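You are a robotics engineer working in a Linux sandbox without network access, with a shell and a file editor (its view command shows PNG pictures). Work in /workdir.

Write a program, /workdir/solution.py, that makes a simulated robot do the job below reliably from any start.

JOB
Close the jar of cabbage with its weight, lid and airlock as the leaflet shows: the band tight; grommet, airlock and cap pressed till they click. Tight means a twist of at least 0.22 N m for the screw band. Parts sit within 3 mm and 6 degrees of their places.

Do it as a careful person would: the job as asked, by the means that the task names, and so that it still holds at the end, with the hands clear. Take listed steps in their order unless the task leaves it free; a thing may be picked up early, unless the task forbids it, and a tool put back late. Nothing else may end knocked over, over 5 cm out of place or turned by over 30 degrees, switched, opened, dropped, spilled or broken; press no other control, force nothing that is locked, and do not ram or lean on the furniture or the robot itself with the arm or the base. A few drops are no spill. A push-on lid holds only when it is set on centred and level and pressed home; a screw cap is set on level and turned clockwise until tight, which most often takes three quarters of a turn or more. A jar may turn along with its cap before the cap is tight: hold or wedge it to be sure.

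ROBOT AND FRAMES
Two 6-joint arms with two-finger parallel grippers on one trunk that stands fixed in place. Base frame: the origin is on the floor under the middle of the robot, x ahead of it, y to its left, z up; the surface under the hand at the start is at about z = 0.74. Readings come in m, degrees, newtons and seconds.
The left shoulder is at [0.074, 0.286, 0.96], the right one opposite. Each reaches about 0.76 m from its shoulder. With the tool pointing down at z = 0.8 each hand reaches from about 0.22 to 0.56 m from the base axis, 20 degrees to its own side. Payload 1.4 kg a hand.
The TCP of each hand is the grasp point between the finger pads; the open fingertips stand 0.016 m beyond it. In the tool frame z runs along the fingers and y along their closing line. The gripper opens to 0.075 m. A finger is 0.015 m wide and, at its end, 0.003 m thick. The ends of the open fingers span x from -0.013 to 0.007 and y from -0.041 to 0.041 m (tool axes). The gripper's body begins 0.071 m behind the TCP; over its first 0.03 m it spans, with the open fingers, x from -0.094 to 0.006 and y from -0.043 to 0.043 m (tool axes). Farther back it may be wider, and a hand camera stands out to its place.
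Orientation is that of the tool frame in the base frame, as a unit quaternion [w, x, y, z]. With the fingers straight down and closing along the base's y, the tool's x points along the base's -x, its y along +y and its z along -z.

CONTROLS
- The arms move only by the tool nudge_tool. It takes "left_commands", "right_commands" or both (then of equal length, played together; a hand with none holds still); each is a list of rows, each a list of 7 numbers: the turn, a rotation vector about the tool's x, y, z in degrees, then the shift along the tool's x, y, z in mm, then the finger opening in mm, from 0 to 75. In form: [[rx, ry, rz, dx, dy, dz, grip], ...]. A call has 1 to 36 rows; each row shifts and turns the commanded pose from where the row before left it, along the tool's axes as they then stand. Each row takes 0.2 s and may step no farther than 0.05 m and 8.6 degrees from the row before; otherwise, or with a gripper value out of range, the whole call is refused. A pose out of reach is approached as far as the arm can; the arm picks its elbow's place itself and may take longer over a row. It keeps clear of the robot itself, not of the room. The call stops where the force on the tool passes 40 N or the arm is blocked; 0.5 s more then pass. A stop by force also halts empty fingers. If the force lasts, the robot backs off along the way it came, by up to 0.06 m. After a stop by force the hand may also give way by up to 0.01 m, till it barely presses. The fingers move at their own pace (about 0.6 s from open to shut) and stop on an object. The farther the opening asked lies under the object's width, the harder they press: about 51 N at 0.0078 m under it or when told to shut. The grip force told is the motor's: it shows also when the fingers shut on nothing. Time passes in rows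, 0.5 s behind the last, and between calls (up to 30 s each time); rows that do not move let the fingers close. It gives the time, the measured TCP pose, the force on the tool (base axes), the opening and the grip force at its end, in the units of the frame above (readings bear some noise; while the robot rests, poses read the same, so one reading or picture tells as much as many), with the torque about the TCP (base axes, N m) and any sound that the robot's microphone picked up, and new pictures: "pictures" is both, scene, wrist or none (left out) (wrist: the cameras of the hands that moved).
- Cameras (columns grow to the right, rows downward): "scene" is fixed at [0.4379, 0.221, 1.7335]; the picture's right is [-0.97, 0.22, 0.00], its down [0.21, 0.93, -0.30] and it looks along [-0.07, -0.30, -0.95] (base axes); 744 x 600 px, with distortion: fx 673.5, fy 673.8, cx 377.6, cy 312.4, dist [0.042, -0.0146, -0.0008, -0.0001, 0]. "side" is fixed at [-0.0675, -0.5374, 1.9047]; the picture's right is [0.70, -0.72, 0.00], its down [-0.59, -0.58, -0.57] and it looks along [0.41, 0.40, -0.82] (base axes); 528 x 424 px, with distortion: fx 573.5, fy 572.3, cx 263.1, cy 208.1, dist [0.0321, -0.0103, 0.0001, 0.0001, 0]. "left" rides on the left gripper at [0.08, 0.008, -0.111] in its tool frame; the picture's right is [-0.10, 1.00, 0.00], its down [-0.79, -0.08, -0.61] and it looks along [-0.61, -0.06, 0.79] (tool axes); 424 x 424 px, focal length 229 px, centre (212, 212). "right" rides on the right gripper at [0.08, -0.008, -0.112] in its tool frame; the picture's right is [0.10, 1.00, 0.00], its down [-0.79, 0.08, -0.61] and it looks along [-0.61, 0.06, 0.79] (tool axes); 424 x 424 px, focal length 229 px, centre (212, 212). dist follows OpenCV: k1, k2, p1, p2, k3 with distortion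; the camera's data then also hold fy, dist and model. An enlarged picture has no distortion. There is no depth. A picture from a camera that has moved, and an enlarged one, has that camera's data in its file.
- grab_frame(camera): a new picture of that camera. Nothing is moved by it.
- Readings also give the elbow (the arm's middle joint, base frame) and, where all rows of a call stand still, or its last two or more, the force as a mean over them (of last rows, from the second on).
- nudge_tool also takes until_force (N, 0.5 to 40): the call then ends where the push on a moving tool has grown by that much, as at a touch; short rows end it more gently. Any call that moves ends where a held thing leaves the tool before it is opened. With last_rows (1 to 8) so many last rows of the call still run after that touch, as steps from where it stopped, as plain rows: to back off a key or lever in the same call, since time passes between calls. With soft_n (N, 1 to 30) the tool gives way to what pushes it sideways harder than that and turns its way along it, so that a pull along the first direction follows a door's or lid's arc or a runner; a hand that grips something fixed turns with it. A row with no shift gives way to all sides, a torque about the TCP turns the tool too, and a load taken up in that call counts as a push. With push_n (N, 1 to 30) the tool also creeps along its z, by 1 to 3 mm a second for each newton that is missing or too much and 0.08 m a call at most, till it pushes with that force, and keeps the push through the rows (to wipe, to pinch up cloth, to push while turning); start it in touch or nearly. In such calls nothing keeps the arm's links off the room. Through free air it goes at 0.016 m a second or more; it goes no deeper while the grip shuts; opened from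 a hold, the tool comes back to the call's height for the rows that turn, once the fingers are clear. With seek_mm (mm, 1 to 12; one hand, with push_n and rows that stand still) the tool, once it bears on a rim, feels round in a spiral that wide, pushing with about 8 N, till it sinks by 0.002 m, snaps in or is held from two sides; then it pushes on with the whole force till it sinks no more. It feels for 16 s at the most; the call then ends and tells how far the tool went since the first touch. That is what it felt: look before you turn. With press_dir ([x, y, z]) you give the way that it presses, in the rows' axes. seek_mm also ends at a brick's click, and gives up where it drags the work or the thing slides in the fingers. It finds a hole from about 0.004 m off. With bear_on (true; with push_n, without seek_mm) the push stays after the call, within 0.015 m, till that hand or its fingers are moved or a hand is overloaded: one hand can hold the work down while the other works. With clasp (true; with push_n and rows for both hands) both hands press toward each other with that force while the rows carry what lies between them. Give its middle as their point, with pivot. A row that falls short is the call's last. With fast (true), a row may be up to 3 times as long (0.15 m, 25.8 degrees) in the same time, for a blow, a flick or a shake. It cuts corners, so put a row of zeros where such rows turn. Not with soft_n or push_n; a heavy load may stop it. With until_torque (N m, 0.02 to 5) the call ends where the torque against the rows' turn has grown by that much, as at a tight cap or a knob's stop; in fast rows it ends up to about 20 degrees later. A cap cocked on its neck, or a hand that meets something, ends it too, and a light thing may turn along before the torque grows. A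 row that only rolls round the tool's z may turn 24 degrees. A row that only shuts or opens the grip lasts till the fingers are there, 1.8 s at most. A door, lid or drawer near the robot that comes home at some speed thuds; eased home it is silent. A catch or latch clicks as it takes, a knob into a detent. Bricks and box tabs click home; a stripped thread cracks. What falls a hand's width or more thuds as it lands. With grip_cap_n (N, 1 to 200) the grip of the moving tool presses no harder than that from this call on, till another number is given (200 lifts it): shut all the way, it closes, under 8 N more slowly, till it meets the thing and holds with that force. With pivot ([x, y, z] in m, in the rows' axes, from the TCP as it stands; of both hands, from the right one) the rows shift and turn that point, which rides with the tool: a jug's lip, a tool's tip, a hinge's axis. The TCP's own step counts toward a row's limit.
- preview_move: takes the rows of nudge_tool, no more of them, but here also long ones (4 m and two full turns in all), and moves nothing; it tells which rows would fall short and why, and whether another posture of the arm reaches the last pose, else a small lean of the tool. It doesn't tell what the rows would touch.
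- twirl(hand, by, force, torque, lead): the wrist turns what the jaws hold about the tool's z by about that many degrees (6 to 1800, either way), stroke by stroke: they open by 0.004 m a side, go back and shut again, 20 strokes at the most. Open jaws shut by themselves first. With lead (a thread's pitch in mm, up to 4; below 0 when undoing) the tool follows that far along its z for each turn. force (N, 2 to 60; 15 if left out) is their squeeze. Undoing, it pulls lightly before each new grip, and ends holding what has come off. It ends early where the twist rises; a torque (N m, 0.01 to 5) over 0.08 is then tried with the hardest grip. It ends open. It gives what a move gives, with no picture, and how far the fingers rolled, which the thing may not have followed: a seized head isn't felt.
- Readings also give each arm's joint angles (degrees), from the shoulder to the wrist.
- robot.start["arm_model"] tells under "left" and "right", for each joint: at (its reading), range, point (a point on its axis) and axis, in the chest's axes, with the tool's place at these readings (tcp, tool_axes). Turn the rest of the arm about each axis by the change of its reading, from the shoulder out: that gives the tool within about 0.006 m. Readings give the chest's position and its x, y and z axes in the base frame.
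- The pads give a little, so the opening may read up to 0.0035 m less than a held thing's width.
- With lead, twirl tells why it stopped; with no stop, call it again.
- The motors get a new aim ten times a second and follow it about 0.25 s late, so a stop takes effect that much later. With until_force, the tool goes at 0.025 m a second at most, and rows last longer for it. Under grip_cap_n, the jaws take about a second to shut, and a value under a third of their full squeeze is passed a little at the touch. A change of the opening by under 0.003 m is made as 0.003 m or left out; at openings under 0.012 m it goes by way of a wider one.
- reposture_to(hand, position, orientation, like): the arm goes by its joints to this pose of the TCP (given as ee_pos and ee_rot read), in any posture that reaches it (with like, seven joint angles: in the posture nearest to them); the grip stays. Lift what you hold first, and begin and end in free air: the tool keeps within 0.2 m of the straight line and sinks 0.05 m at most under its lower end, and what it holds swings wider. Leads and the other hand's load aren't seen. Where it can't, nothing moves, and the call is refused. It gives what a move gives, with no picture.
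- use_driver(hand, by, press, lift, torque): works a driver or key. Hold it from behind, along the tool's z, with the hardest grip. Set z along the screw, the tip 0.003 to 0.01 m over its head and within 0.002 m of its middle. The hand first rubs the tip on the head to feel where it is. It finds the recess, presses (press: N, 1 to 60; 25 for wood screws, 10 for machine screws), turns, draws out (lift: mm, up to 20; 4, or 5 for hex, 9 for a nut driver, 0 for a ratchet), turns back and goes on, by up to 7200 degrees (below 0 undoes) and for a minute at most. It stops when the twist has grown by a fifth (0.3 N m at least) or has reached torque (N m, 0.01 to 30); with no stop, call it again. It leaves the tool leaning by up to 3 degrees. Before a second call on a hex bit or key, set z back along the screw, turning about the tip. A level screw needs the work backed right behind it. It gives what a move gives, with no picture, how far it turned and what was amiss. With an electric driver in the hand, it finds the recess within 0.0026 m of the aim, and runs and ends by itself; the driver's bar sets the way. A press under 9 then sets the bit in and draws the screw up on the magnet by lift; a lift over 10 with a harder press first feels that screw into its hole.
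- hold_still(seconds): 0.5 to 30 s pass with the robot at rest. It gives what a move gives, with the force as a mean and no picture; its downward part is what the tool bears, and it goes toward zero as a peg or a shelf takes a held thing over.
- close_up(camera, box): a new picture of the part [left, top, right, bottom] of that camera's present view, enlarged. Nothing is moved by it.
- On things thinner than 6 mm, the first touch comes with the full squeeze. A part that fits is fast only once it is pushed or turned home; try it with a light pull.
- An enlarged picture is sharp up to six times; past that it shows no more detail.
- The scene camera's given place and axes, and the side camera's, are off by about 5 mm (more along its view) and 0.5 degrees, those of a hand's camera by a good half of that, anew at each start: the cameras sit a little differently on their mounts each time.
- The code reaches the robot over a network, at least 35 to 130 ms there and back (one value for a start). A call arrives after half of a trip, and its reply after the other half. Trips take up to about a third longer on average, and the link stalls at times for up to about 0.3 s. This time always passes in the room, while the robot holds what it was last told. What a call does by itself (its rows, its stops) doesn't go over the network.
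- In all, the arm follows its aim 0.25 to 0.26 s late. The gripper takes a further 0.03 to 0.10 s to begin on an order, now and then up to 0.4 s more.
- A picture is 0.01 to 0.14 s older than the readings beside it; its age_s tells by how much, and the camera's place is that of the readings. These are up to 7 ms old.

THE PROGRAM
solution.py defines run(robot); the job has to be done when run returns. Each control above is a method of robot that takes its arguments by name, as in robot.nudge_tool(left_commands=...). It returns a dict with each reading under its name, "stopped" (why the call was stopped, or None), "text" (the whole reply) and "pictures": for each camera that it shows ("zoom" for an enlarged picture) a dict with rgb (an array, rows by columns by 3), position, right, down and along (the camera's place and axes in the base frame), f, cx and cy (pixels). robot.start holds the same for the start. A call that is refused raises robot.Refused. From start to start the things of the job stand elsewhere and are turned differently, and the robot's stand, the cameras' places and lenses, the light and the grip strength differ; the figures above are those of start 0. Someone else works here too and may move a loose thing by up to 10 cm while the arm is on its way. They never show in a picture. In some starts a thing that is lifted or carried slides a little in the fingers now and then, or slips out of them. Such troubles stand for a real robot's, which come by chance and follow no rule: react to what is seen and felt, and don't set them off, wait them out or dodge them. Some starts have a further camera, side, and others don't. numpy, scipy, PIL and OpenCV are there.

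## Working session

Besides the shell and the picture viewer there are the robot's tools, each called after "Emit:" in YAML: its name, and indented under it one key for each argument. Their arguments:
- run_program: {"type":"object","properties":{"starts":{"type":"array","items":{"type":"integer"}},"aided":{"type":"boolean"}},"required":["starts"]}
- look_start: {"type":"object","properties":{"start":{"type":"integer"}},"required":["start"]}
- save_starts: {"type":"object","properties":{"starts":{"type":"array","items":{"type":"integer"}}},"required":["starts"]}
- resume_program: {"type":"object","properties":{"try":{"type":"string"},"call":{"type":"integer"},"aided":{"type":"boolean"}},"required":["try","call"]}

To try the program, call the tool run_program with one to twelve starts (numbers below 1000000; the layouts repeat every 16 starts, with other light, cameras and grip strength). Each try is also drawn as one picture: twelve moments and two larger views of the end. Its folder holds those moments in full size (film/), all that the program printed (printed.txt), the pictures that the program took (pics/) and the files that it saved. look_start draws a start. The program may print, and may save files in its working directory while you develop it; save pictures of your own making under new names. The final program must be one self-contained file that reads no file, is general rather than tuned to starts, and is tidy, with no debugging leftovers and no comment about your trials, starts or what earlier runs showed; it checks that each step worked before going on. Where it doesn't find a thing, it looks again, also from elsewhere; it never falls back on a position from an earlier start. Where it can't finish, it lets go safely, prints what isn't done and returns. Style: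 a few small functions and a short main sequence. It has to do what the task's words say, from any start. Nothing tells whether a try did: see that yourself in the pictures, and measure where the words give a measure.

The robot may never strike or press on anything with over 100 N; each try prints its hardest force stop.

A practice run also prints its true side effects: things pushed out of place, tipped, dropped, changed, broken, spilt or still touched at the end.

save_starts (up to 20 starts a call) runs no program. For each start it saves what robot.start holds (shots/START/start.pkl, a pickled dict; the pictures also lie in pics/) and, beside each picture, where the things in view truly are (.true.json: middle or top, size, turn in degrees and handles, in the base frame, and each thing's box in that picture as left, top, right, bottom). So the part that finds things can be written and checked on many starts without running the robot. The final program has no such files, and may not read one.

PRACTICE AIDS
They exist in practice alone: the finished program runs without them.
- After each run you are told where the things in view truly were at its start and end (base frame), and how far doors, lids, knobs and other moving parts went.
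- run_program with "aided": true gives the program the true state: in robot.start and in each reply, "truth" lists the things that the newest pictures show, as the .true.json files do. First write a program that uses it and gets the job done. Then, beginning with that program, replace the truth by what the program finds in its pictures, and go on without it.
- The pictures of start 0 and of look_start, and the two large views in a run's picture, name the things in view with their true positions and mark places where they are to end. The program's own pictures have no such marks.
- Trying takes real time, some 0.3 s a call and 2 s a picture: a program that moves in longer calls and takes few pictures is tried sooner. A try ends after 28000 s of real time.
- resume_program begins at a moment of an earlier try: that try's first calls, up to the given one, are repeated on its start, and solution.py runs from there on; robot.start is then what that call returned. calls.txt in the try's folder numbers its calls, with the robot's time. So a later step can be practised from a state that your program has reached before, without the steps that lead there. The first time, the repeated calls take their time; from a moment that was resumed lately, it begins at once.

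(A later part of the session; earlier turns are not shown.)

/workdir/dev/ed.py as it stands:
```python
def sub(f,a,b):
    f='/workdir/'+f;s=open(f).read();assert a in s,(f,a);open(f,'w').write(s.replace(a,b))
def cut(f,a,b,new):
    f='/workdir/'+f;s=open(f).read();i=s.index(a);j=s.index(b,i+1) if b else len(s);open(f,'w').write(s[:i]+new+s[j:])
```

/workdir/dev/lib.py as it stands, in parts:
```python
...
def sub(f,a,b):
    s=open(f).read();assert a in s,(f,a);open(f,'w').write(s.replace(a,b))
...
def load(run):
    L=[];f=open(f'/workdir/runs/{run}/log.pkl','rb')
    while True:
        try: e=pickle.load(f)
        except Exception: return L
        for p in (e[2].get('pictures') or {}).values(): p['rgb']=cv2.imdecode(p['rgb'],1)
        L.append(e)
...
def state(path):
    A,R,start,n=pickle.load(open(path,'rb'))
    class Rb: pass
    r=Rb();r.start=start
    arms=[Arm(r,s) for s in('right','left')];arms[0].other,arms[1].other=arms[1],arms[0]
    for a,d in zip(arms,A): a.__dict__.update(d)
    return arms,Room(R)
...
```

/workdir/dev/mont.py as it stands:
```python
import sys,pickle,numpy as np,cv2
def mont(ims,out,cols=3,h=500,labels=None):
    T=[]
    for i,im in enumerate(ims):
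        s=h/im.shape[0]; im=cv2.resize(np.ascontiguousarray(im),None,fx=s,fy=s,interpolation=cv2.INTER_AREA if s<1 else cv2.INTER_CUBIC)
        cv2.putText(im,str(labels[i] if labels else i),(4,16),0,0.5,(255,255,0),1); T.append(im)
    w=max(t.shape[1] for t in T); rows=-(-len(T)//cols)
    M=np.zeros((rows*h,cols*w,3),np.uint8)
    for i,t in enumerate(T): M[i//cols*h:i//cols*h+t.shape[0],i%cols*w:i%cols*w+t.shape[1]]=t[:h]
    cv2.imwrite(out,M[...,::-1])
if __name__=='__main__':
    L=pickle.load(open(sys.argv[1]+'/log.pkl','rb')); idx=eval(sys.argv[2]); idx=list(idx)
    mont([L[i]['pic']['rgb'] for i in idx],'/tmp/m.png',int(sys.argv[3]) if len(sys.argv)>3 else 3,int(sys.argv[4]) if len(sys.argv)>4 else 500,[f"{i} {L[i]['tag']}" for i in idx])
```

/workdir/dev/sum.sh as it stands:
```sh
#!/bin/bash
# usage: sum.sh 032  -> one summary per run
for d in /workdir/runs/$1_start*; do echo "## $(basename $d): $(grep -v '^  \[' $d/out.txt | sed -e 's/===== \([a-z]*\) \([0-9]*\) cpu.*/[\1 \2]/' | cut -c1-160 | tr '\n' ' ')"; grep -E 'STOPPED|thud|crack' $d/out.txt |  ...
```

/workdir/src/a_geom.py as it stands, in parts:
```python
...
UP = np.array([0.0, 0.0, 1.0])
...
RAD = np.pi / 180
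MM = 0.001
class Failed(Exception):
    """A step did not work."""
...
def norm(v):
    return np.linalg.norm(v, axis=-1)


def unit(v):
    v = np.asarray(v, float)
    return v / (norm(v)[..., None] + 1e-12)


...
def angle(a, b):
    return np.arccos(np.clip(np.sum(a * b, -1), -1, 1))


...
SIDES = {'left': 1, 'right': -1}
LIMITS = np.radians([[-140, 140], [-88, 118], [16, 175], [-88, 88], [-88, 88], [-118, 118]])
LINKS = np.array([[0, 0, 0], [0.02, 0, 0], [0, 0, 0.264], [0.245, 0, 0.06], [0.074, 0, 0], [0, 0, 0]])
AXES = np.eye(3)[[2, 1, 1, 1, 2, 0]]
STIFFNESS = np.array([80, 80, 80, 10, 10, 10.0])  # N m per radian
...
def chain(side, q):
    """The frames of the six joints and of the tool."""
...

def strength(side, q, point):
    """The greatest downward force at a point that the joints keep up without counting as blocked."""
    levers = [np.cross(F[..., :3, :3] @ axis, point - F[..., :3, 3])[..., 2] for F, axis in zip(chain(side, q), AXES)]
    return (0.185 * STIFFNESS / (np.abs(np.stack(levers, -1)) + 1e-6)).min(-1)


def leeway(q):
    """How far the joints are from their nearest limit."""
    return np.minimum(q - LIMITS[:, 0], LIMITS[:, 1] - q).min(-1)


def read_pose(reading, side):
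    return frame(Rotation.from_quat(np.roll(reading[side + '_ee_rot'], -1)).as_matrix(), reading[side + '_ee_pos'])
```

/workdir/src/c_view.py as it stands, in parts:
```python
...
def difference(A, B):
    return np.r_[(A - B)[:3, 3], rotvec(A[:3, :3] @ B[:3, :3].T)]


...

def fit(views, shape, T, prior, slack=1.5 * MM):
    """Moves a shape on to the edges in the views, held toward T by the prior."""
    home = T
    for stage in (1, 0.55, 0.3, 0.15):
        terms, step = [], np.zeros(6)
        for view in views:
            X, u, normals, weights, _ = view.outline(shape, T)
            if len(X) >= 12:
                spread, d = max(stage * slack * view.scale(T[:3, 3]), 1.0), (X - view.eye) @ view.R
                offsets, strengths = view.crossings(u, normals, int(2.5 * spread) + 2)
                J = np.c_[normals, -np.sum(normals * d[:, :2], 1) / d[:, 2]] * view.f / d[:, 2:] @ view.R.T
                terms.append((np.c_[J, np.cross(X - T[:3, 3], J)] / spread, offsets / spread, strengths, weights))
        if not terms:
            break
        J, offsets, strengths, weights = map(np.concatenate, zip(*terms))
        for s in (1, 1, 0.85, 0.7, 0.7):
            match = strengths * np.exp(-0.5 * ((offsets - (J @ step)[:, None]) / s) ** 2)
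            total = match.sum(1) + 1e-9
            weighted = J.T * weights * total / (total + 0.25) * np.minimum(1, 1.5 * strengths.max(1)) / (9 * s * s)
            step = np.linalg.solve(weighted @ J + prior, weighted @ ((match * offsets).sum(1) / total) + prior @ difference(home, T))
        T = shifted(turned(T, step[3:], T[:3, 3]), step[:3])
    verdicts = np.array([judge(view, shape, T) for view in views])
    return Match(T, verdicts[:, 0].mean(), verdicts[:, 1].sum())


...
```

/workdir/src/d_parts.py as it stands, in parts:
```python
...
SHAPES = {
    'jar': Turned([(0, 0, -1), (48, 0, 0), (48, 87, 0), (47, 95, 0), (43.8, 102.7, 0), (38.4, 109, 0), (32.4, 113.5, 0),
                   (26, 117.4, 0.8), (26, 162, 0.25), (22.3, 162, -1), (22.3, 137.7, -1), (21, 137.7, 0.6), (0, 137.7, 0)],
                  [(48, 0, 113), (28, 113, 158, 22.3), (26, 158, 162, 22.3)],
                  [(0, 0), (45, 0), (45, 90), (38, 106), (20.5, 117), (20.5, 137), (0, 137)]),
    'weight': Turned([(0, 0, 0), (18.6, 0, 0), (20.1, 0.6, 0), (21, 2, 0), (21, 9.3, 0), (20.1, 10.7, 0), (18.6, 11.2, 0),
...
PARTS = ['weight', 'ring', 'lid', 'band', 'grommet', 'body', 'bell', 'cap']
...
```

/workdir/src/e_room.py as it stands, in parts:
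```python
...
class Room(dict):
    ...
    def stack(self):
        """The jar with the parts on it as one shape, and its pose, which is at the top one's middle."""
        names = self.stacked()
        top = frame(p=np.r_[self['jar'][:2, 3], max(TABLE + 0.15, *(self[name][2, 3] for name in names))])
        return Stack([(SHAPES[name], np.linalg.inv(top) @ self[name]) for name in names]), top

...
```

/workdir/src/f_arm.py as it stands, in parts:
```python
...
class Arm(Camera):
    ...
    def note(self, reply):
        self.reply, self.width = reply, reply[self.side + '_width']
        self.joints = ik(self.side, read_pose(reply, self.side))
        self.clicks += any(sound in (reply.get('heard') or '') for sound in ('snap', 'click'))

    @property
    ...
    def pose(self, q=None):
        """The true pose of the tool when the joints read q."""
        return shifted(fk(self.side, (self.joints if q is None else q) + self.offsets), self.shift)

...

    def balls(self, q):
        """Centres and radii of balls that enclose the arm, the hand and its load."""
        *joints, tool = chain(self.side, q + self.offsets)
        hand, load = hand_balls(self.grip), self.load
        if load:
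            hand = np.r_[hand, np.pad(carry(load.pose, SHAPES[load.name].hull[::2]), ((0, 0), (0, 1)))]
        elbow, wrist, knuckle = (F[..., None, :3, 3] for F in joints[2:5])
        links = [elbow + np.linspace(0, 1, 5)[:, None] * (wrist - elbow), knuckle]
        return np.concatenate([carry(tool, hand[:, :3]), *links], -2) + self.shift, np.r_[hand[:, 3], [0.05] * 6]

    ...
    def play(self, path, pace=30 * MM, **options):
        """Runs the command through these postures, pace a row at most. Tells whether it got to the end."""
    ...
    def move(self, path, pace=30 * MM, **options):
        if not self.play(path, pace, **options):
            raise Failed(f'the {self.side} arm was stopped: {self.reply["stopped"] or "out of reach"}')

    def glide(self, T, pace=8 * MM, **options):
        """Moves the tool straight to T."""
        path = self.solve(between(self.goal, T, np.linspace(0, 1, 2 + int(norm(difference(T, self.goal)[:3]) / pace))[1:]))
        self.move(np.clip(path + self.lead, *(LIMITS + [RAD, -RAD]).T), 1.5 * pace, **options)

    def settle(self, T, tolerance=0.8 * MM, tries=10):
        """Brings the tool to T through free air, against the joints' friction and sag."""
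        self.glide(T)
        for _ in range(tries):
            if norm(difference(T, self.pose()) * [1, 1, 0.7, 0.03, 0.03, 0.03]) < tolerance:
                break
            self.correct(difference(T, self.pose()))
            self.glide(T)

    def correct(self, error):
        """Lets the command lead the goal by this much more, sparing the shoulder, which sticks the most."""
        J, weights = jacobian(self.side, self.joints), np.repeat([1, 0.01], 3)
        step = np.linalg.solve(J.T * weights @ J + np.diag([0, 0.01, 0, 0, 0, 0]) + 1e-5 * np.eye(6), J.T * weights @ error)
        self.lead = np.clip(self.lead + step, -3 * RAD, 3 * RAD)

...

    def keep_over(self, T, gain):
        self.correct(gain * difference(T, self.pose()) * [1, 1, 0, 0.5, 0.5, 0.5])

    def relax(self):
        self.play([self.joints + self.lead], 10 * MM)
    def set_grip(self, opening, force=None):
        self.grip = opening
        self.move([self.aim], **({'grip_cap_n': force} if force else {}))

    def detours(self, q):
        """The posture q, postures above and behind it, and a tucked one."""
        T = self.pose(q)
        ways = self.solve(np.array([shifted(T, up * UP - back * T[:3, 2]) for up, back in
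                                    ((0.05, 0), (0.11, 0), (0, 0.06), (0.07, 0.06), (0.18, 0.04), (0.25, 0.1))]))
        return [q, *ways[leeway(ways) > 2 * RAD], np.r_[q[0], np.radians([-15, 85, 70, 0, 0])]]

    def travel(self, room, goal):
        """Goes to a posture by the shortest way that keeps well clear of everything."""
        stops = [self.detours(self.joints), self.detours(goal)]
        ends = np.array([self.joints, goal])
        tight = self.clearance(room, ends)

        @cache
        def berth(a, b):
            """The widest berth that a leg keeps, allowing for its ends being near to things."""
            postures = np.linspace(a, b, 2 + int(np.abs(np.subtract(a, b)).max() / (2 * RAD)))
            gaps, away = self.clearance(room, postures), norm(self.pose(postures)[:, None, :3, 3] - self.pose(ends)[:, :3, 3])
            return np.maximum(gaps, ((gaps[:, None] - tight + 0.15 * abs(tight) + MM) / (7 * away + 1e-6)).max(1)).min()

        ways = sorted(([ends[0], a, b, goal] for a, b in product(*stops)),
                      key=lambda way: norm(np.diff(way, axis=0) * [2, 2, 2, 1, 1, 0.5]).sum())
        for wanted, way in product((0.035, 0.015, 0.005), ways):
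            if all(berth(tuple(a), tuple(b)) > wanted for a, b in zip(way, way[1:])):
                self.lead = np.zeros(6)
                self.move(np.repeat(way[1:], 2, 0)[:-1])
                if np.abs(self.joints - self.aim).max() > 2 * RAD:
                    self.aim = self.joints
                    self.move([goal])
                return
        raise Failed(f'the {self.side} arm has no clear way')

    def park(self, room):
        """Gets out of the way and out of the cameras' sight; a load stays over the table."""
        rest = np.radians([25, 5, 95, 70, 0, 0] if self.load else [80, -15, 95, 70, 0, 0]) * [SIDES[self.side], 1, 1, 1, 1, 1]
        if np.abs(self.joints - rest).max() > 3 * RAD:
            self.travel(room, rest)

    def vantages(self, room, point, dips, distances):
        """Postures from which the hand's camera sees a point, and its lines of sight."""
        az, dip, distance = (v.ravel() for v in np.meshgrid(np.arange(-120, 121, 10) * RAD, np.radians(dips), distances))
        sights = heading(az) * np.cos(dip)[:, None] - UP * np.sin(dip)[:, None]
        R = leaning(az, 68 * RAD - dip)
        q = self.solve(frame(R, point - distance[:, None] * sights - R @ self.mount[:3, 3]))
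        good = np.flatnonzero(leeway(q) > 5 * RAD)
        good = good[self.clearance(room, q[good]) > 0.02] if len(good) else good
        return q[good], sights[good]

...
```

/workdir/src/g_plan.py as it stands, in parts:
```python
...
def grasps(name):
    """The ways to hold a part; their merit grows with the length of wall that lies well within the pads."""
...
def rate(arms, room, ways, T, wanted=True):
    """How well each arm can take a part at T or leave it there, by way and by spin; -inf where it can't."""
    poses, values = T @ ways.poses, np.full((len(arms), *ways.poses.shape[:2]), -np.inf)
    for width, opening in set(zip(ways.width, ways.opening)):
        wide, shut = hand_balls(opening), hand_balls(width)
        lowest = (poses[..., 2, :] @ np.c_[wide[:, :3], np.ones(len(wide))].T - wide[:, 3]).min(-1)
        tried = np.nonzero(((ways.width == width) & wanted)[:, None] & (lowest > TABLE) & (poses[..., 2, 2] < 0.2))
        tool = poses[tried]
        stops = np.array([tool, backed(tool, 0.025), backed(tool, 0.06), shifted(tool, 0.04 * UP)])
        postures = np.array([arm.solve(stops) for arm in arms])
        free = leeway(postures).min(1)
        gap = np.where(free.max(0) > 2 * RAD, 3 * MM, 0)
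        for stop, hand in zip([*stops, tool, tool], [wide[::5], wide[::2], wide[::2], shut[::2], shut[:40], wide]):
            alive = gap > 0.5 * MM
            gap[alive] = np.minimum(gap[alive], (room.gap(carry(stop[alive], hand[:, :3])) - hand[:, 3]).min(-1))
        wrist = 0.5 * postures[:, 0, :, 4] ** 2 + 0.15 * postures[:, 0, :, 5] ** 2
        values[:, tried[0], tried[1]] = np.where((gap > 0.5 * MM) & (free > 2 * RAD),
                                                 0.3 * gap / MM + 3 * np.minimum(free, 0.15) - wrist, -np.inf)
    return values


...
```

View /tmp/m.png

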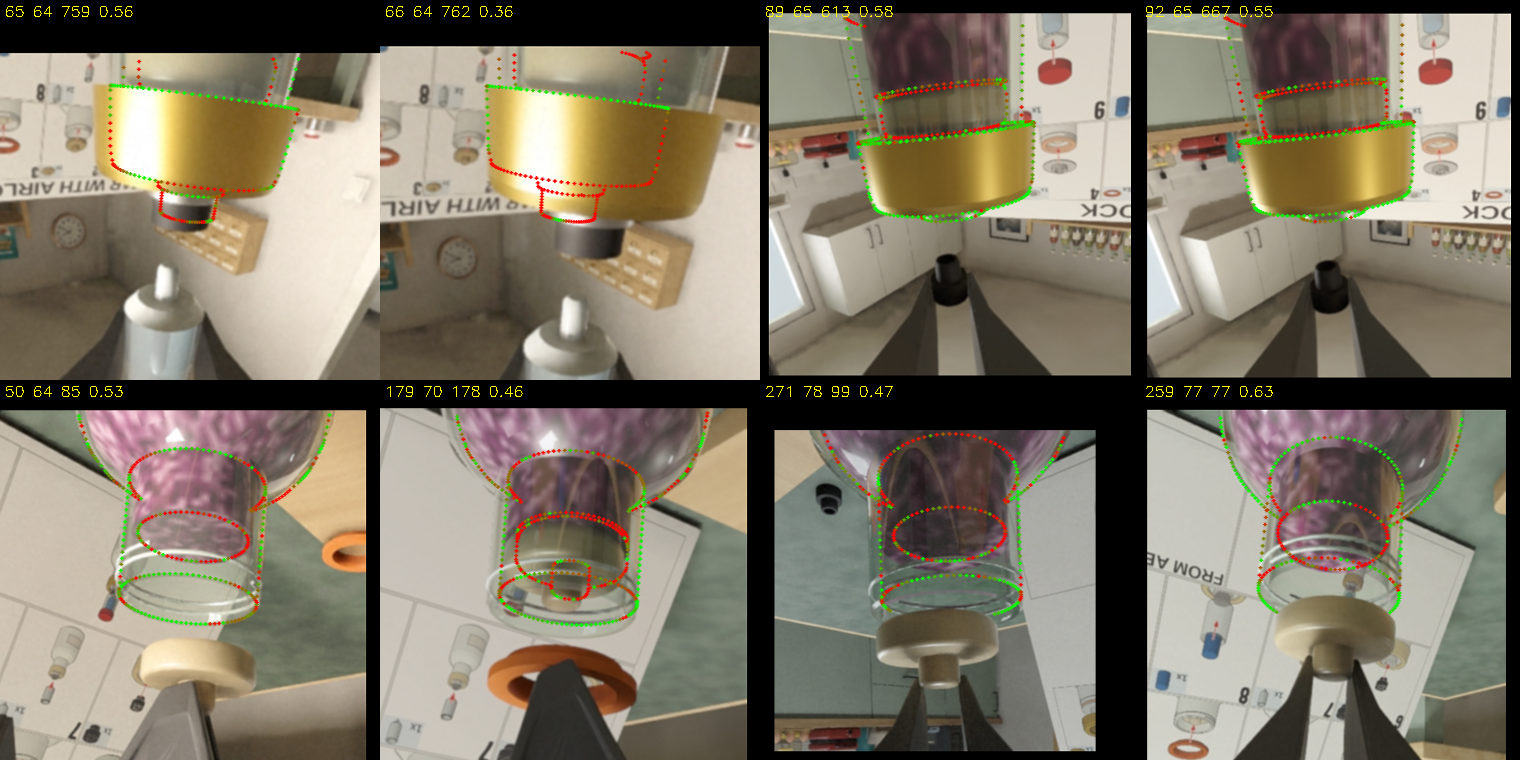

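```bash
cd /workdir && cat runs/03[12]_start*/out.txt | grep -E '^\s+\[[0-9]+\] (STOPPED|  ?[a-z]+(, [a-z]+)*$)' | sed -e 's/^ *\[[0-9]*\] *//' -e 's/[0-9.]\+/N/g' | sort | uniq -c | sort -rn | cut -c1-220 | head -20; sed -n 157,183p src/b_shapes.py; sed -n 143,156p src/b_shapes.py; dev/sum.sh 032 | grep '^##' | cut -c1-900
```

```text
     18 snap
      3 pop
      3 STOPPED: stopped in row N (right hand): the held thing left the tool; the commanded pose is now the measured one thud
      3 STOPPED: stopped in row N (right hand): the held thing left the tool; the commanded pose is now the measured one 
      2 thud
      2 STOPPED: stopped in row N (right hand): the arm was blocked; the commanded pose is now the measured one 
      2 STOPPED: stopped in row N (right hand): the arm was blocked (hand on something outside); the commanded pose is now the measured one 
      1 thud, thud
      1 snap, snap
      1 STOPPED: stopped in row N (left hand): the held thing left the tool; the commanded pose is now the measured one 
class Fingers:
    """The gripper's fingers in the tool frame, at a given opening."""
    size, step = 0.04, 1.5 * MM

    def __init__(self, opening):
        self.half = opening / 2

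    def edges(self, eye):
        lines = [[(6.08, 0.3, 15.93), (6.08, 2.44, 15.93), (6.17, 7.52, -12.41), (6.47, 15.63, -32.31)],
                 [(-4.49, 0, 15.75), (-26.2, 0.46, -8.05)]]
        parts = [strokes((np.array(line) * MM + [0, self.half, 0]) * [1, s, 1], self.step)
                 for line in lines for s in (1, -1)]
        X, tangents = map(np.concatenate, zip(*parts))
        return X, tangents, np.ones(len(X))

    @staticmethod
    def section(z):
        """How far back a finger reaches and how thick it is at z, all in mm."""
        return np.interp(z, [-56, -8, 16], [-105, -26, -4.5]), np.interp(z, [-56, -32, -12, 16], [25, 15.6, 7.5, 2.5])

    def contains(self, P, margin=0.7):
        x, y, z = P[..., 0] / MM, (np.abs(P[..., 1]) - self.half) / MM, P[..., 2] / MM
        back, thick = self.section(z)
        finger = (y > -margin) & (y < thick + margin) & (z < 16 + margin) & (x > back - margin)
        return (x < 6.2 + margin) & (z > -170) & (x > -106) & (finger | (z < -68) & (np.abs(P[..., 1]) < 0.045))


class Leaflet:
    """A sheet that leans back on a prop; its foot runs along y."""
    half = np.array([0.0965, 0.21, 0.1325])
    height, size, step = 2 * half[2], norm(half), 0.01
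    hull = np.array([(x, y, z) for x, z in ((-1, -1), (0.39, 1), (1, -1)) for y in (-1, 1)]) * half

    def gap(self, P):
        return np.maximum(box_gap(P, self.half), (P - self.hull[0]) @ unit(np.cross(self.hull[2] - self.hull[0], [0, 1, 0])))

    def edges(self, eye):
        X, tangents = strokes(self.hull[[0, 1, 3, 2, 0]], self.step)
        return X, tangents, np.ones(len(X))


## 032_start64: [weight 53] [ring 161] [lid 233] [band 347] [grommet 565] [body 648] body: the body is not seen in the fingers body: the right arm was stopped: stopped in row 11 (right hand): the held thing left the tool; the commanded pose is now the measured one body: the body is not seen in the fingers [bell 883] [cap 936] cap: the jar is not seen where it was cap: there is no place to set the cap down cap: there is no place to set the cap down cap: there is no place to set the cap down cap: there is no place to set the cap down cap: there is no place to set the cap down cap: there is no place to set the cap down cap: there is no place to set the cap down the cap could not be put in place; not done: cap calls 1003 cpu 219 
## 032_start65: [weight 43] weight: the weight is not seen in the fingers [ring 167] [lid 240] [band 292] [grommet 502] grommet: the grommet is not seen in the fingers grommet: the grommet is not seen in the fingers grommet: the grommet is not seen in the fingers [body 820] body: the body did not click body: the body is not seen in the fingers body: there is no place to set the body down body: there is no place to set the body down body: there is no place to set the body down body: there is no place to set the body down body: there is no place to set the body down the body could not be put in place; not done: body, bell, cap calls 1045 cpu 180 
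## 032_start66: [weight 50] [ring 131] [lid 193] [band 267] [grommet 602] grommet: the right arm was stopped: stopped in row 1 (right hand): the held thing left the tool; the commanded pose is now the measured one grommet: the grommet was not found grommet: the grommet was not found grommet: no hand gets near the grommet grommet: no hand gets near the grommet grommet: no hand gets near the grommet grommet: no hand gets near the grommet grommet: no hand gets near the grommet the grommet could not be put in place; not done: grommet, body, bell, cap calls 887 cpu 212 
## 032_start67: [weight 50] [ring 128] [lid 197] lid: the fingers did not get the lid [band 316] [grommet 530] [body 666] [bell 782] [cap 840] cap: the cap is not seen in the fingers the jar is closed calls 971 cpu 176 
## 032_start68: [weight 44] [ring 99] [lid 180] [band 260] [grommet 486] [body 627] body: the body did not click body: the body did not click [bell 898] bell: the bell sits askew [cap 975] the jar is closed calls 1151 cpu 161 
## 032_start69: [weight 46] [ring 117] [lid 181] lid: the right arm was stopped: stopped in row 11 (right hand): the held thing left the tool; the commanded pose is now the measured one lid: the lid was not found lid: the lid was not found lid: the lid was not found lid: the lid was not found lid: the lid was not found lid: the right arm was stopped: stopped in row 1 (right hand): the arm was blocked; the commanded pose is now the measured one lid: the lid was not found the lid could not be put in place; not done: lid, band, grommet, body, bell, cap calls 917 cpu 585 
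## 032_start70: [weight 53] [ring 151] [lid 220] [band 287] [grommet 553] grommet: the right arm was stopped: stopped in row 1 (right hand): the held thing left the tool; the commanded pose is now the measured one grommet: the grommet was not found grommet: the grommet was not found grommet: the grommet was not found grommet: the grommet was not found grommet: the grommet was not found grommet: the grommet was not found grommet: the grommet was not found the grommet could not be put in place; not done: grommet, body, bell, cap calls 1293 cpu 449 
## 032_start71: [weight 50] [ring 116] [lid 182] [band 233] [grommet 424] grommet: the left arm was stopped: stopped in row 1 (left hand): the held thing left the tool; the commanded pose is now the measured one grommet: the place is out of the scene camera's sight grommet: the place is out of the scene camera's sight grommet: the place is out of the scene camera's sight grommet: the place is out of the scene camera's sight grommet: the place is out of the scene camera's sight grommet: the place is out of the scene camera's sight the grommet could not be put in place; not done: grommet, body, bell, cap calls 561 cpu 120 
## 032_start72: [weight 48] weight: the weight was not found [ring 263] [lid 340] [band 424] [grommet 664] [body 753] body: the body is not where it was body: the body is not where it was body: the body is not where it was body: the body is not where it was body: the right arm was stopped: stopped in row 1 (right hand): the arm was blocked (hand on something outside); the commanded pose is now the measured one body: the body did not click body: the body is not seen on the jar the body could not be put in place; not done: body, bell, cap calls 1026 cpu 293 
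## 032_start76: [weight 43] [ring 136] [lid 208] [band 290] [grommet 513] [body 654] [bell 739] [cap 828] the jar is closed calls 961 cpu 146 
## 032_start77: [weight 47] [ring 124] [lid 176] [band 240] band: the left arm has no clear way [grommet 519] grommet: the right arm was stopped: stopped in row 1 (right hand): the held thing left the tool; the commanded pose is now the measured one grommet: no hand gets near the grommet grommet: no hand gets near the grommet grommet: no hand gets near the grommet grommet: no hand gets near the grommet grommet: no hand gets near the grommet grommet: no hand gets near the grommet grommet: no hand gets near the grommet the grommet could not be put in place; not done: grommet, body, bell, cap calls 626 cpu 103 
## 032_start78: [weight 48] weight: the jar is not seen where it was weight: the fingers did not get the weight [ring 204] [lid 251] [band 358] band: the band does not get tight [grommet 675] grommet: the right arm was stopped: stopped in row 20 (right hand): the held thing left the tool; the commanded pose is now the measured one grommet: no way to grasp the grommet grommet: no way to grasp the grommet grommet: no way to grasp the grommet grommet: no way to grasp the grommet grommet: no way to grasp the grommet grommet: no way to grasp the grommet grommet: no way to grasp the grommet the grommet could not be put in place; not done: grommet, body, bell, cap calls 775 cpu 204 
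```

```bash
cd /workdir && cp -r src bak/src_032 && cat > /tmp/e1.py <<'EOF'
exec(open('/workdir/dev/ed.py').read())
sub('src/a_geom.py',"[16, 175]","[25, 175]")
cut('src/a_geom.py',"def strength(side, q, point):","def read_pose","")
A='src/f_arm.py'
sub(A,"""        self.clicks += any(sound in (reply.get('heard') or '') for sound in ('snap', 'click'))
""","""        heard = reply.get('heard') or ''
        self.clicks += heard.count('snap') + heard.count('click') - heard.count('pop')
""")
sub(A,"""    def balls(self, q):
""","""    def leeway(self, q):
        \"\"\"How far the joints, as read and in truth, are from their limits and the elbow from being stretched.\"\"\"
        gaps = [np.minimum(p - LIMITS[:, 0], LIMITS[:, 1] - p).min(-1) for p in (q, q + self.offsets)]
        return np.min([*gaps, 0.6 * (q[..., 2] - 32 * RAD)], 0)

    def strength(self, q, point):
        \"\"\"The greatest downward force at a point that the joints keep up without counting as blocked.\"\"\"
        levers = [np.cross(F[..., :3, :3] @ axis, point - self.shift - F[..., :3, 3])[..., 2]
                  for F, axis in zip(chain(self.side, q + self.offsets), AXES)]
        leads = -np.stack(levers, -1) / STIFFNESS
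        spare = np.where(leads > 0, LIMITS[:, 1] - q, q - LIMITS[:, 0])
        return (np.minimum(spare, 0.185) / (np.abs(leads) + 1e-9)).min(-1)

    def balls(self, q):
""")
sub(A,"""    def settle(self, T, tolerance=0.8 * MM, tries=10):
        \"\"\"Brings the tool to T through free air, against the joints' friction and sag.\"\"\"
        self.glide(T)
        for _ in range(tries):
            if norm(difference(T, self.pose()) * [1, 1, 0.7, 0.03, 0.03, 0.03]) < tolerance:
                break
            self.correct(difference(T, self.pose()))
""","""    def settle(self, T, tolerance=0.8 * MM, tries=10, push=np.inf):
        \"\"\"Brings the tool to T against the joints' friction and sag, unless something pushes it up this hard.\"\"\"
        self.glide(T)
        for _ in range(tries):
            error = difference(T, self.pose())
            if norm(error * [1, 1, 0.7, 0.03, 0.03, 0.03]) < tolerance or self.reply[self.side + '_force'][2] > push:
                break
            self.correct(error)
""")
sub(A,"""    def keep_over(self, T, gain):
        self.correct(gain * difference(T, self.pose()) * [1, 1, 0, 0.5, 0.5, 0.5])

""","")
sub(A,"""        self.grip = opening
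        self.move([self.aim], **({'grip_cap_n': force} if force else {}))
""","""        self.grip = opening
        self.play([self.aim], **({'grip_cap_n': force} if force else {}))
""")
sub(A,"ways[leeway(ways) > 2 * RAD]","ways[self.leeway(ways) > 2 * RAD]")
sub(A,"np.flatnonzero(leeway(q) > 5 * RAD)","np.flatnonzero(self.leeway(q) > 5 * RAD)")
sub(A,"""    def travel(self, room, goal):
        \"\"\"Goes to a posture by the shortest way that keeps well clear of everything.\"\"\"
""","""    def route(self, room, goal):
        \"\"\"The shortest way to a posture that keeps well clear of everything, or None.\"\"\"
""")
cut(A,"""                self.lead = np.zeros(6)
                self.move(np.repeat""","    def park(","""                return way[1:]

    def travel(self, room, *goals):
        \"\"\"Goes to the first of these postures to which there is a clear way.\"\"\"
        way = next(filter(None, (self.route(room, goal) for goal in goals)), None)
        if way is None:
            raise Failed(f'the {self.side} arm has no clear way')
        self.lead = np.zeros(6)
        self.move(np.repeat(way, 2, 0)[:-1])
        if np.abs(self.joints - self.aim).max() > 2 * RAD:
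            self.aim = self.joints
            self.move(way[-1:])

""")
sub('src/c_view.py','''def fit(views, shape, T, prior, slack=1.5 * MM):
    """Moves a shape on to the edges in the views, held toward T by the prior."""''','''def fit(views, shape, T, prior, slack=1.5 * MM):
    """Moves a shape on to the edges in the views, held toward T by the prior."""''')
G='src/g_plan.py'
sub(G,"free = leeway(postures).min(1)","free = np.array([arm.leeway(q).min(0) for arm, q in zip(arms, postures)])")
EOF
python3 /tmp/e1.py; grep -n "leeway\|strength\|keep_over" src/*.py; cat > /tmp/t.py <<'EOF'
exec(open('/workdir/dev/lib.py').read())
arms,room=state('/workdir/runs/032_start76/state_cap.pkl')
for name in PARTS:
    w=grasps(name);lean=np.round(np.arctan2(-w.poses[:,0,2,0],-w.poses[:,0,2,2])/RAD)
    below = np.linalg.inv(w.poses[:, 0] @ arms[0].mount) @ np.r_[0, 0, -SHAPES[name].height / 2 - 0.01, 1]
    aside = angle(unit(below[:, :3]), UP) / RAD
    print(name,len(lean),' '.join(f'{l:.0f}:{w.merit[lean==l].max():.1f}/{aside[lean==l].min():.0f}' for l in np.unique(lean)[::2]))
EOF
python3 /tmp/t.py
```

```text
src/c_view.py:76:        """The four clearest edges along each normal: their offsets and strengths."""
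src/c_view.py:86:        strengths = (here >= before) * (here > after) * relief ** 2 / (relief ** 2 + 0.014 ** 2)
src/c_view.py:87:        best = np.argsort(-strengths, 1)[:, :4]
src/c_view.py:88:        return np.take_along_axis(offsets, best, 1), np.take_along_axis(strengths, best, 1)
src/c_view.py:122:                offsets, strengths = view.crossings(u, normals, int(2.5 * spread) + 2)
src/c_view.py:124:                terms.append((np.c_[J, np.cross(X - T[:3, 3], J)] / spread, offsets / spread, strengths, weights))
src/c_view.py:127:        J, offsets, strengths, weights = map(np.concatenate, zip(*terms))
src/c_view.py:129:            match = strengths * np.exp(-0.5 * ((offsets - (J @ step)[:, None]) / s) ** 2)
src/c_view.py:131:            weighted = J.T * weights * total / (total + 0.25) * np.minimum(1, 1.5 * strengths.max(1)) / (9 * s * s)
src/c_view.py:145:    offsets, strengths = view.crossings(u, normals, int(2.5 * spread) + 2)
src/c_view.py:146:    match = (strengths * np.exp(-0.5 * (offsets / spread) ** 2)).max(1)
src/f_arm.py:51:    def leeway(self, q):
src/f_arm.py:56:    def strength(self, q, point):
src/f_arm.py:145:        return [q, *ways[self.leeway(ways) > 2 * RAD], np.r_[q[0], np.radians([-15, 85, 70, 0, 0])]]
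src/f_arm.py:189:        good = np.flatnonzero(self.leeway(q) > 5 * RAD)
src/g_plan.py:70:        free = np.array([arm.leeway(q).min(0) for arm, q in zip(arms, postures)])
src/i_handle.py:140:        arm.keep_over(T, 0.5 if left > guided else 0.15)
src/j_fasten.py:15:        force = strength(arm.side, q + arm.offsets, top - arm.shift)
src/j_fasten.py:16:        usable = np.minimum(leeway(q), leeway(arm.solve(shifted(poses, 0.02 * UP)))) > 3 * RAD
src/j_fasten.py:36:        arm.keep_over(tool, 0.3)
src/j_fasten.py:50:        good = (values > -np.inf) & (leeway(q) > 5 * RAD) & (strength(arm.side, q + arm.offsets, T[:3, 3] - arm.shift) > 22)
src/j_fasten.py:69:        arm.keep_over(tool, 0.2)
weight 685 -144:-1.2/1 -132:-1.1/1 -120:-1.1/1 -108:-1.0/1 -96:-1.0/0 -84:-0.9/0 -72:-0.9/0 -60:-0.8/0 -48:-0.7/0 -36:-0.7/1 -24:-0.6/2 -12:-0.4/4 -0:-0.2/5 12:0.0/6 24:-0.1/7 36:-0.3/8 48:-0.5/8 60:-0.7/8 72:-0.7/8 84:-0.8/8 96:-0.8/7 108:-0.9/6 120:-0.9/5 132:-1.0/4 144:-1.1/3
ring 160 -24:-1.1/9 -12:-0.5/9 -0:-0.5/11 12:-0.0/12 24:-0.0/12 36:-0.2/13 48:-0.4/13 60:-0.8/15
lid 555 -144:-1.3/3 -132:-1.3/3 -120:-1.3/3 -108:-1.2/2 -96:-1.1/2 -84:-1.1/1 -72:-1.0/0 -60:-1.0/0 -48:-0.9/0 -36:-0.4/1 -24:-0.6/3 -12:-0.4/4 -0:0.0/5 12:-0.0/7 24:-0.1/8 36:-0.3/9 48:-0.3/9 60:-0.5/10 72:-0.6/9 84:-0.3/9 96:-0.8/8 108:-1.1/7 120:-1.1/6 132:-1.2/5 144:-1.2/3
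band 784 -144:-1.2/1 -132:-1.1/1 -120:-1.1/1 -108:-1.0/1 -96:-1.0/0 -84:-0.9/0 -72:-0.9/0 -60:-0.8/0 -48:-0.7/0 -36:-0.7/1 -24:-0.6/2 -12:-0.4/4 -0:-0.2/5 12:0.0/6 24:-0.1/7 36:-0.3/8 48:-0.5/8 60:-0.7/8 72:-0.7/8 84:-0.8/8 96:-0.8/7 108:-0.9/7 120:-0.9/6 132:-1.0/5 144:-1.1/3
grommet 900 -144:-1.2/2 -132:-1.1/1 -120:-1.1/1 -108:-1.0/1 -96:-1.0/0 -84:-0.9/0 -72:-0.9/0 -60:-0.8/0 -48:-0.7/0 -36:-0.7/1 -24:-0.6/3 -12:-0.4/4 -0:-0.2/6 12:0.0/8 24:-0.1/9 36:-0.3/10 48:-0.5/10 60:-0.7/10 72:-0.7/10 84:-0.8/9 96:-0.8/9 108:-0.9/7 120:-0.9/6 132:-1.0/5 144:-1.1/3
body 1015 -144:-1.2/1 -132:-1.1/1 -120:-1.1/1 -108:-1.0/1 -96:-1.0/1 -84:-0.9/0 -72:-0.9/3 -60:-0.8/1 -48:-0.7/0 -36:-0.7/2 -24:-0.6/4 -12:-0.4/6 -0:-0.2/9 12:0.0/12 24:-0.1/14 36:-0.3/16 48:-0.5/17 60:-0.7/18 72:-0.7/18 84:-0.8/18 96:-0.8/16 108:-0.9/14 120:-0.9/8 132:-1.0/7 144:-1.1/4
bell 784 -144:-1.2/1 -132:-1.1/1 -120:-1.1/1 -108:-1.0/1 -96:-1.0/1 -84:-0.9/0 -72:-0.9/0 -60:-0.8/0 -48:-0.7/0 -36:-0.7/1 -24:-0.6/2 -12:-0.4/4 -0:-0.2/5 12:0.0/6 24:-0.1/7 36:-0.3/8 48:-0.5/9 60:-0.7/9 72:-0.7/9 84:-0.8/8 96:-0.8/8 108:-0.9/7 120:-0.9/6 132:-1.0/5 144:-1.1/3
cap 588 -144:-1.2/1 -132:-1.1/1 -120:-1.1/1 -108:-1.0/0 -96:-1.0/0 -84:-0.9/0 -72:-0.9/0 -60:-0.8/0 -48:-0.7/0 -36:-0.7/1 -24:-0.6/2 -12:-0.4/3 -0:-0.2/5 12:0.0/6 24:-0.1/7 36:-0.3/7 48:-0.5/8 60:-0.7/8 72:-0.7/8 84:-0.8/7 96:-0.8/7 108:-0.9/6 120:-0.9/5 132:-1.0/4 144:-1.1/3
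```

```bash
cd /workdir && sed -n '/===== body/,$p' runs/032_start72/out.txt | cut -c1-170 | head -30; grep -h "aim body\|measure body" runs/03[12]_start*/out.txt | awk '{print $2,$3,$4,$5}' | sort | uniq -c | awk '{printf "%s %s %s; ", $2,$4,$5}' | cut -c1-1500; echo; sed -n '/===== lid/,$p' runs/032_start69/out.txt | cut -c1-170 | head -12
```

```text
===== body 753 cpu 151
  [758] jar 0.64 [ 0.15 -0.2 ] [0.528, -0.031, 0.821] -173.0 0
  [764] recognise body 2 sh 0.62 ev 2.7 riv -0.3 t90 [ 0.57 -0.16]
  [764] located body [  53.1 -137.9  -19.9] t90 TRUE [  53. -141.  -20.] t90
  [764] plan right lean 96 w 34.0 [-9.06 -1.93 -9.71] value 1.13 (array([0.38, 0.14, 0.76]), array([1., 0., 0.]))
body: the body is not where it was
  [772] jar 0.64 [-0.01 -0.04] [0.528, -0.031, 0.821] -173.0 0
  [778] recognise body 2 sh 0.62 ev 2.7 riv 0.1 t90 [ 0.57 -0.16]
  [778] located body [  53.1 -137.9  -20. ] t90 TRUE [  53. -141.  -20.] t90
  [778] plan right lean 96 w 34.0 [-9.06 -1.93 -9.71] value 1.13 (array([0.38, 0.14, 0.76]), array([1., 0., 0.]))
body: the body is not where it was
  [786] jar 0.64 [0.01 0.01] [0.528, -0.031, 0.821] -173.0 0
  [792] recognise body 2 sh 0.61 ev 2.6 riv -0.0 t90 [ 0.57 -0.16]
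  [792] located body [  53.1 -137.9  -19.9] t90 TRUE [  53. -141.  -20.] t90
  [792] plan right lean 96 w 34.0 [-9.06 -1.93 -9.71] value 1.13 (array([0.38, 0.14, 0.76]), array([1., 0., 0.]))
body: the body is not where it was
  [801] jar 0.64 [-0.02  0.01] [0.528, -0.031, 0.821] -173.0 0
  [807] recognise body 2 sh 0.61 ev 2.6 riv 0.2 t90 [ 0.57 -0.16]
  [807] located body [  53.1 -137.8  -19.8] t90 TRUE [  53. -141.  -20.] t90
  [807] plan right lean 96 w 34.0 [-9.06 -1.93 -9.71] value 1.13 (array([0.38, 0.14, 0.76]), array([1., 0., 0.]))
body: the body is not where it was
  [816] jar 0.64 [ 0.01 -0.01] [0.528, -0.031, 0.821] -173.0 0
  [822] recognise body 2 sh 0.62 ev 2.6 riv 0.1 t90 [ 0.57 -0.16]
  [822] located body [  53.1 -137.9  -19.9] t90 TRUE [  53. -141.  -20.] t90
  [822] plan right lean 96 w 34.0 [-9.06 -1.93 -9.71] value 1.13 (array([0.38, 0.14, 0.76]), array([1., 0., 0.]))
  [826] aim body 0.71 [  53.9 -139.3  -22.1] t90 TRUE [  53. -141.  -20.] t90
  [828] STOPPED: stopped in row 1 (right hand): the arm was blocked (hand on something outside); the commanded pose is now the measured one 
body: the right arm was stopped: stopped in row 1 (right hand): the arm was blocked (hand on something outside); the commanded pose is now the measured one
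  [833] jar 0.64 [-0.  0.] [0.528, -0.031, 0.821] -173.0 0
  [839] recognise body 2 sh 0.63 ev 2.7 riv 0.2 t90 [ 0.57 -0.16]
aim 0.55 [; aim 0.62 [; aim 0.63 [-175.9; aim 0.65 [; aim 0.67 [; aim 0.69 [; aim 0.7 [; aim 0.71 [; aim 0.71 [-141.; aim 0.72 [; aim 0.73 [; aim 0.74 [; measure [0.17, 0.23]; measure [0.17, 0.24]; measure [0.2, 0.52]; measure [0.21, 0.51]; measure [0.24, 0.22]; measure [0.34, 0.8]; measure [0.47, 0.71]; measure [0.57, 0.68]; measure [0.59, 0.69]; measure [0.6, 0.64]; measure [0.6, 0.69]; measure [0.61, 0.71]; measure [0.61, 0.73]; measure [0.61, 0.78]; measure [0.62, 0.54]; measure [0.62, 0.61]; measure [0.62, 0.65]; measure [0.62, 0.66]; measure [0.62, 0.71]; measure [0.62, 0.72]; measure [0.62, 0.76]; measure [0.62, 0.7]; measure [0.63, 0.62]; measure [0.63, 0.65]; measure [0.63, 0.66]; measure [0.63, 0.68]; measure [0.63, 0.69]; measure [0.63, 0.72]; measure [0.63, 0.73]; measure [0.63, 0.75]; measure [0.64, 0.64]; measure [0.64, 0.65]; measure [0.64, 0.66]; measure [0.64, 0.67]; measure [0.64, 0.77]; measure [0.65, 0.65]; measure [0.65, 0.71]; measure [0.65, 0.74]; measure [0.65, 0.76]; measure [0.65, 0.79]; measure [0.66, 0.65]; measure [0.66, 0.66]; measure [0.66, 0.67]; measure [0.66, 0.68]; measure [0.66, 0.69]; measure [0.66, 0.6]; measure [0.66, 0.71]; measure [0.66, 0.72]; measure [0.66, 0.75]; measure [0.66, 0.76]; measure [0.66, 0.77]; measure [0.66, 0.7]; measure [0.67, 0.66]; measure [0.67, 0.69]; measure [0.67, 0.73]; measure [0.67, 0.76]; measure [0.68, 0.54]; measure [0.68, 0.57]; measure [0.68, 0.67]; measure [0.68, 0.68]; measure [0.68, 0.69]; measure [0.

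===== lid 181 cpu 39
  [187] jar 0.66 [ 0.13 -0.14] [0.402, -0.075, 0.821] -90.0 0
  [192] recognise lid 2 sh 0.89 ev 4.9 riv 2.0 t0 [0.35 0.12]
  [192] located lid [-50.9 191.5  18.1] t0 TRUE [-51. 190.  18.] t0
  [192] plan right lean 12 w 25.0 [-0.84 -1.46 17.76] value 2.67 None
  [197] aim lid 0.81 [-50.7 191.9  18.5] t0 TRUE [-51. 190.  18.] t0
  [207] took lid width 23.2 24.1
  [208] STOPPED: stopped in row 11 (right hand): the held thing left the tool; the commanded pose is now the measured one thud
lid: the right arm was stopped: stopped in row 11 (right hand): the held thing left the tool; the commanded pose is now the measured one
  [209]  thud
  [213] jar 0.67 [-0.03  0.03] [0.402, -0.075, 0.821] -90.0 0
  [219] recognise lid 2 sh 0.19 ev 0.1 riv 0.1 t162 [ 0.41 -0.07]
```

```bash
cd /workdir && cat > dev/sl.py <<'EOF'
exec(open('/workdir/dev/lib.py').read())
for d in sorted(glob.glob(f'/workdir/runs/{sys.argv[1]}_start*')):
    if 'left the tool' not in open(d+'/out.txt').read(): continue
    f=open(d+'/log.pkl','rb');L=[]
    while True:
        try: e=pickle.load(f);e[2].pop('pictures',None);L.append(e)
        except Exception: break
    for i,(nm,kw,r) in enumerate(L):
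        if 'left the tool' in (r.get('stopped') or '') and 'row 1 ' not in r['stopped']:
            s='left' if '(left' in r['stopped'] else 'right'
            j=max(k for k in range(i) if L[k][0]=='nudge_tool')
            rows=np.array(kw[s+'_commands'])
            print(os.path.basename(d),i,r['stopped'][:22],'of',len(rows),'step',norm(rows[:,3:6]).mean().round(),'from',L[j][2][s+'_ee_pos'],'at',r[s+'_ee_pos'],r.get('heard'),'t',L[j][2]['clock'],r['clock'])
EOF
python3 dev/sl.py '03[12]'; grep -A6 "left the tool" runs/032_start{64,78}/out.txt | grep located | cut -c1-200; python3 - <<'EOF'
import json,glob
t=json.load(open(glob.glob('/workdir/shots/0/pics/*scene.true.json')[0]))
print(t.keys(),[ (x['name'],x['centre'],x['size']) for x in t['things'] if x['name'] not in ('',)][:20])
EOF
```

```text
032_start64 723 stopped in row 11 (rig of 35 step 15.0 from [0.3991, -0.4009, 0.7888] at [0.4251, -0.3559, 0.9014] thud t 1123.5 1126.5
032_start69 208 stopped in row 11 (rig of 15 step 22.0 from [0.3405, 0.1274, 0.8164] at [0.3946, -0.0318, 0.9798] thud t 333.1 336.3
032_start78 702 stopped in row 20 (rig of 36 step 20.0 from [0.5703, -0.2496, 0.7841] at [0.3794, -0.048, 1.0495] thud t 989.6 994.6
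runs/032_start64/out.txt-  [739] located body [ 139.3 -288.2  -20. ] t90 TRUE [ 138. -289.  -20.] t90
dict_keys(['time_s', 'things']) [('fermenting jar', [0.416, -0.057, 0.821], [0.096, 0.096, 0.162]), ('clay weight', [0.484, 0.08, 0.768], [0.042, 0.042, 0.021]), ('sealing ring', [0.527, 0.19, 0.762], [0.052, 0.052, 0.009]), ('pierced lid', [0.34, 0.094, 0.761], [0.052, 0.052, 0.016]), ('float bell', [0.511, -0.32, 0.756], [0.022, 0.022, 0.032]), ('screw band', [0.383, 0.229, 0.763], [0.06, 0.06, 0.021]), ('rubber grommet', [0.512, -0.262, 0.748], [0.021, 0.02, 0.017]), ('airlock body', [0.459, -0.158, 0.757], [0.034, 0.034, 0.074]), ('airlock cap', [0.352, -0.287, 0.758], [0.041, 0.041, 0.012]), ('airlock board', [0.43, -0.26, 0.749], [0.14, 0.14, 0.018]), ('lid board', [0.448, 0.134, 0.749], [0.18, 0.18, 0.018])]
```

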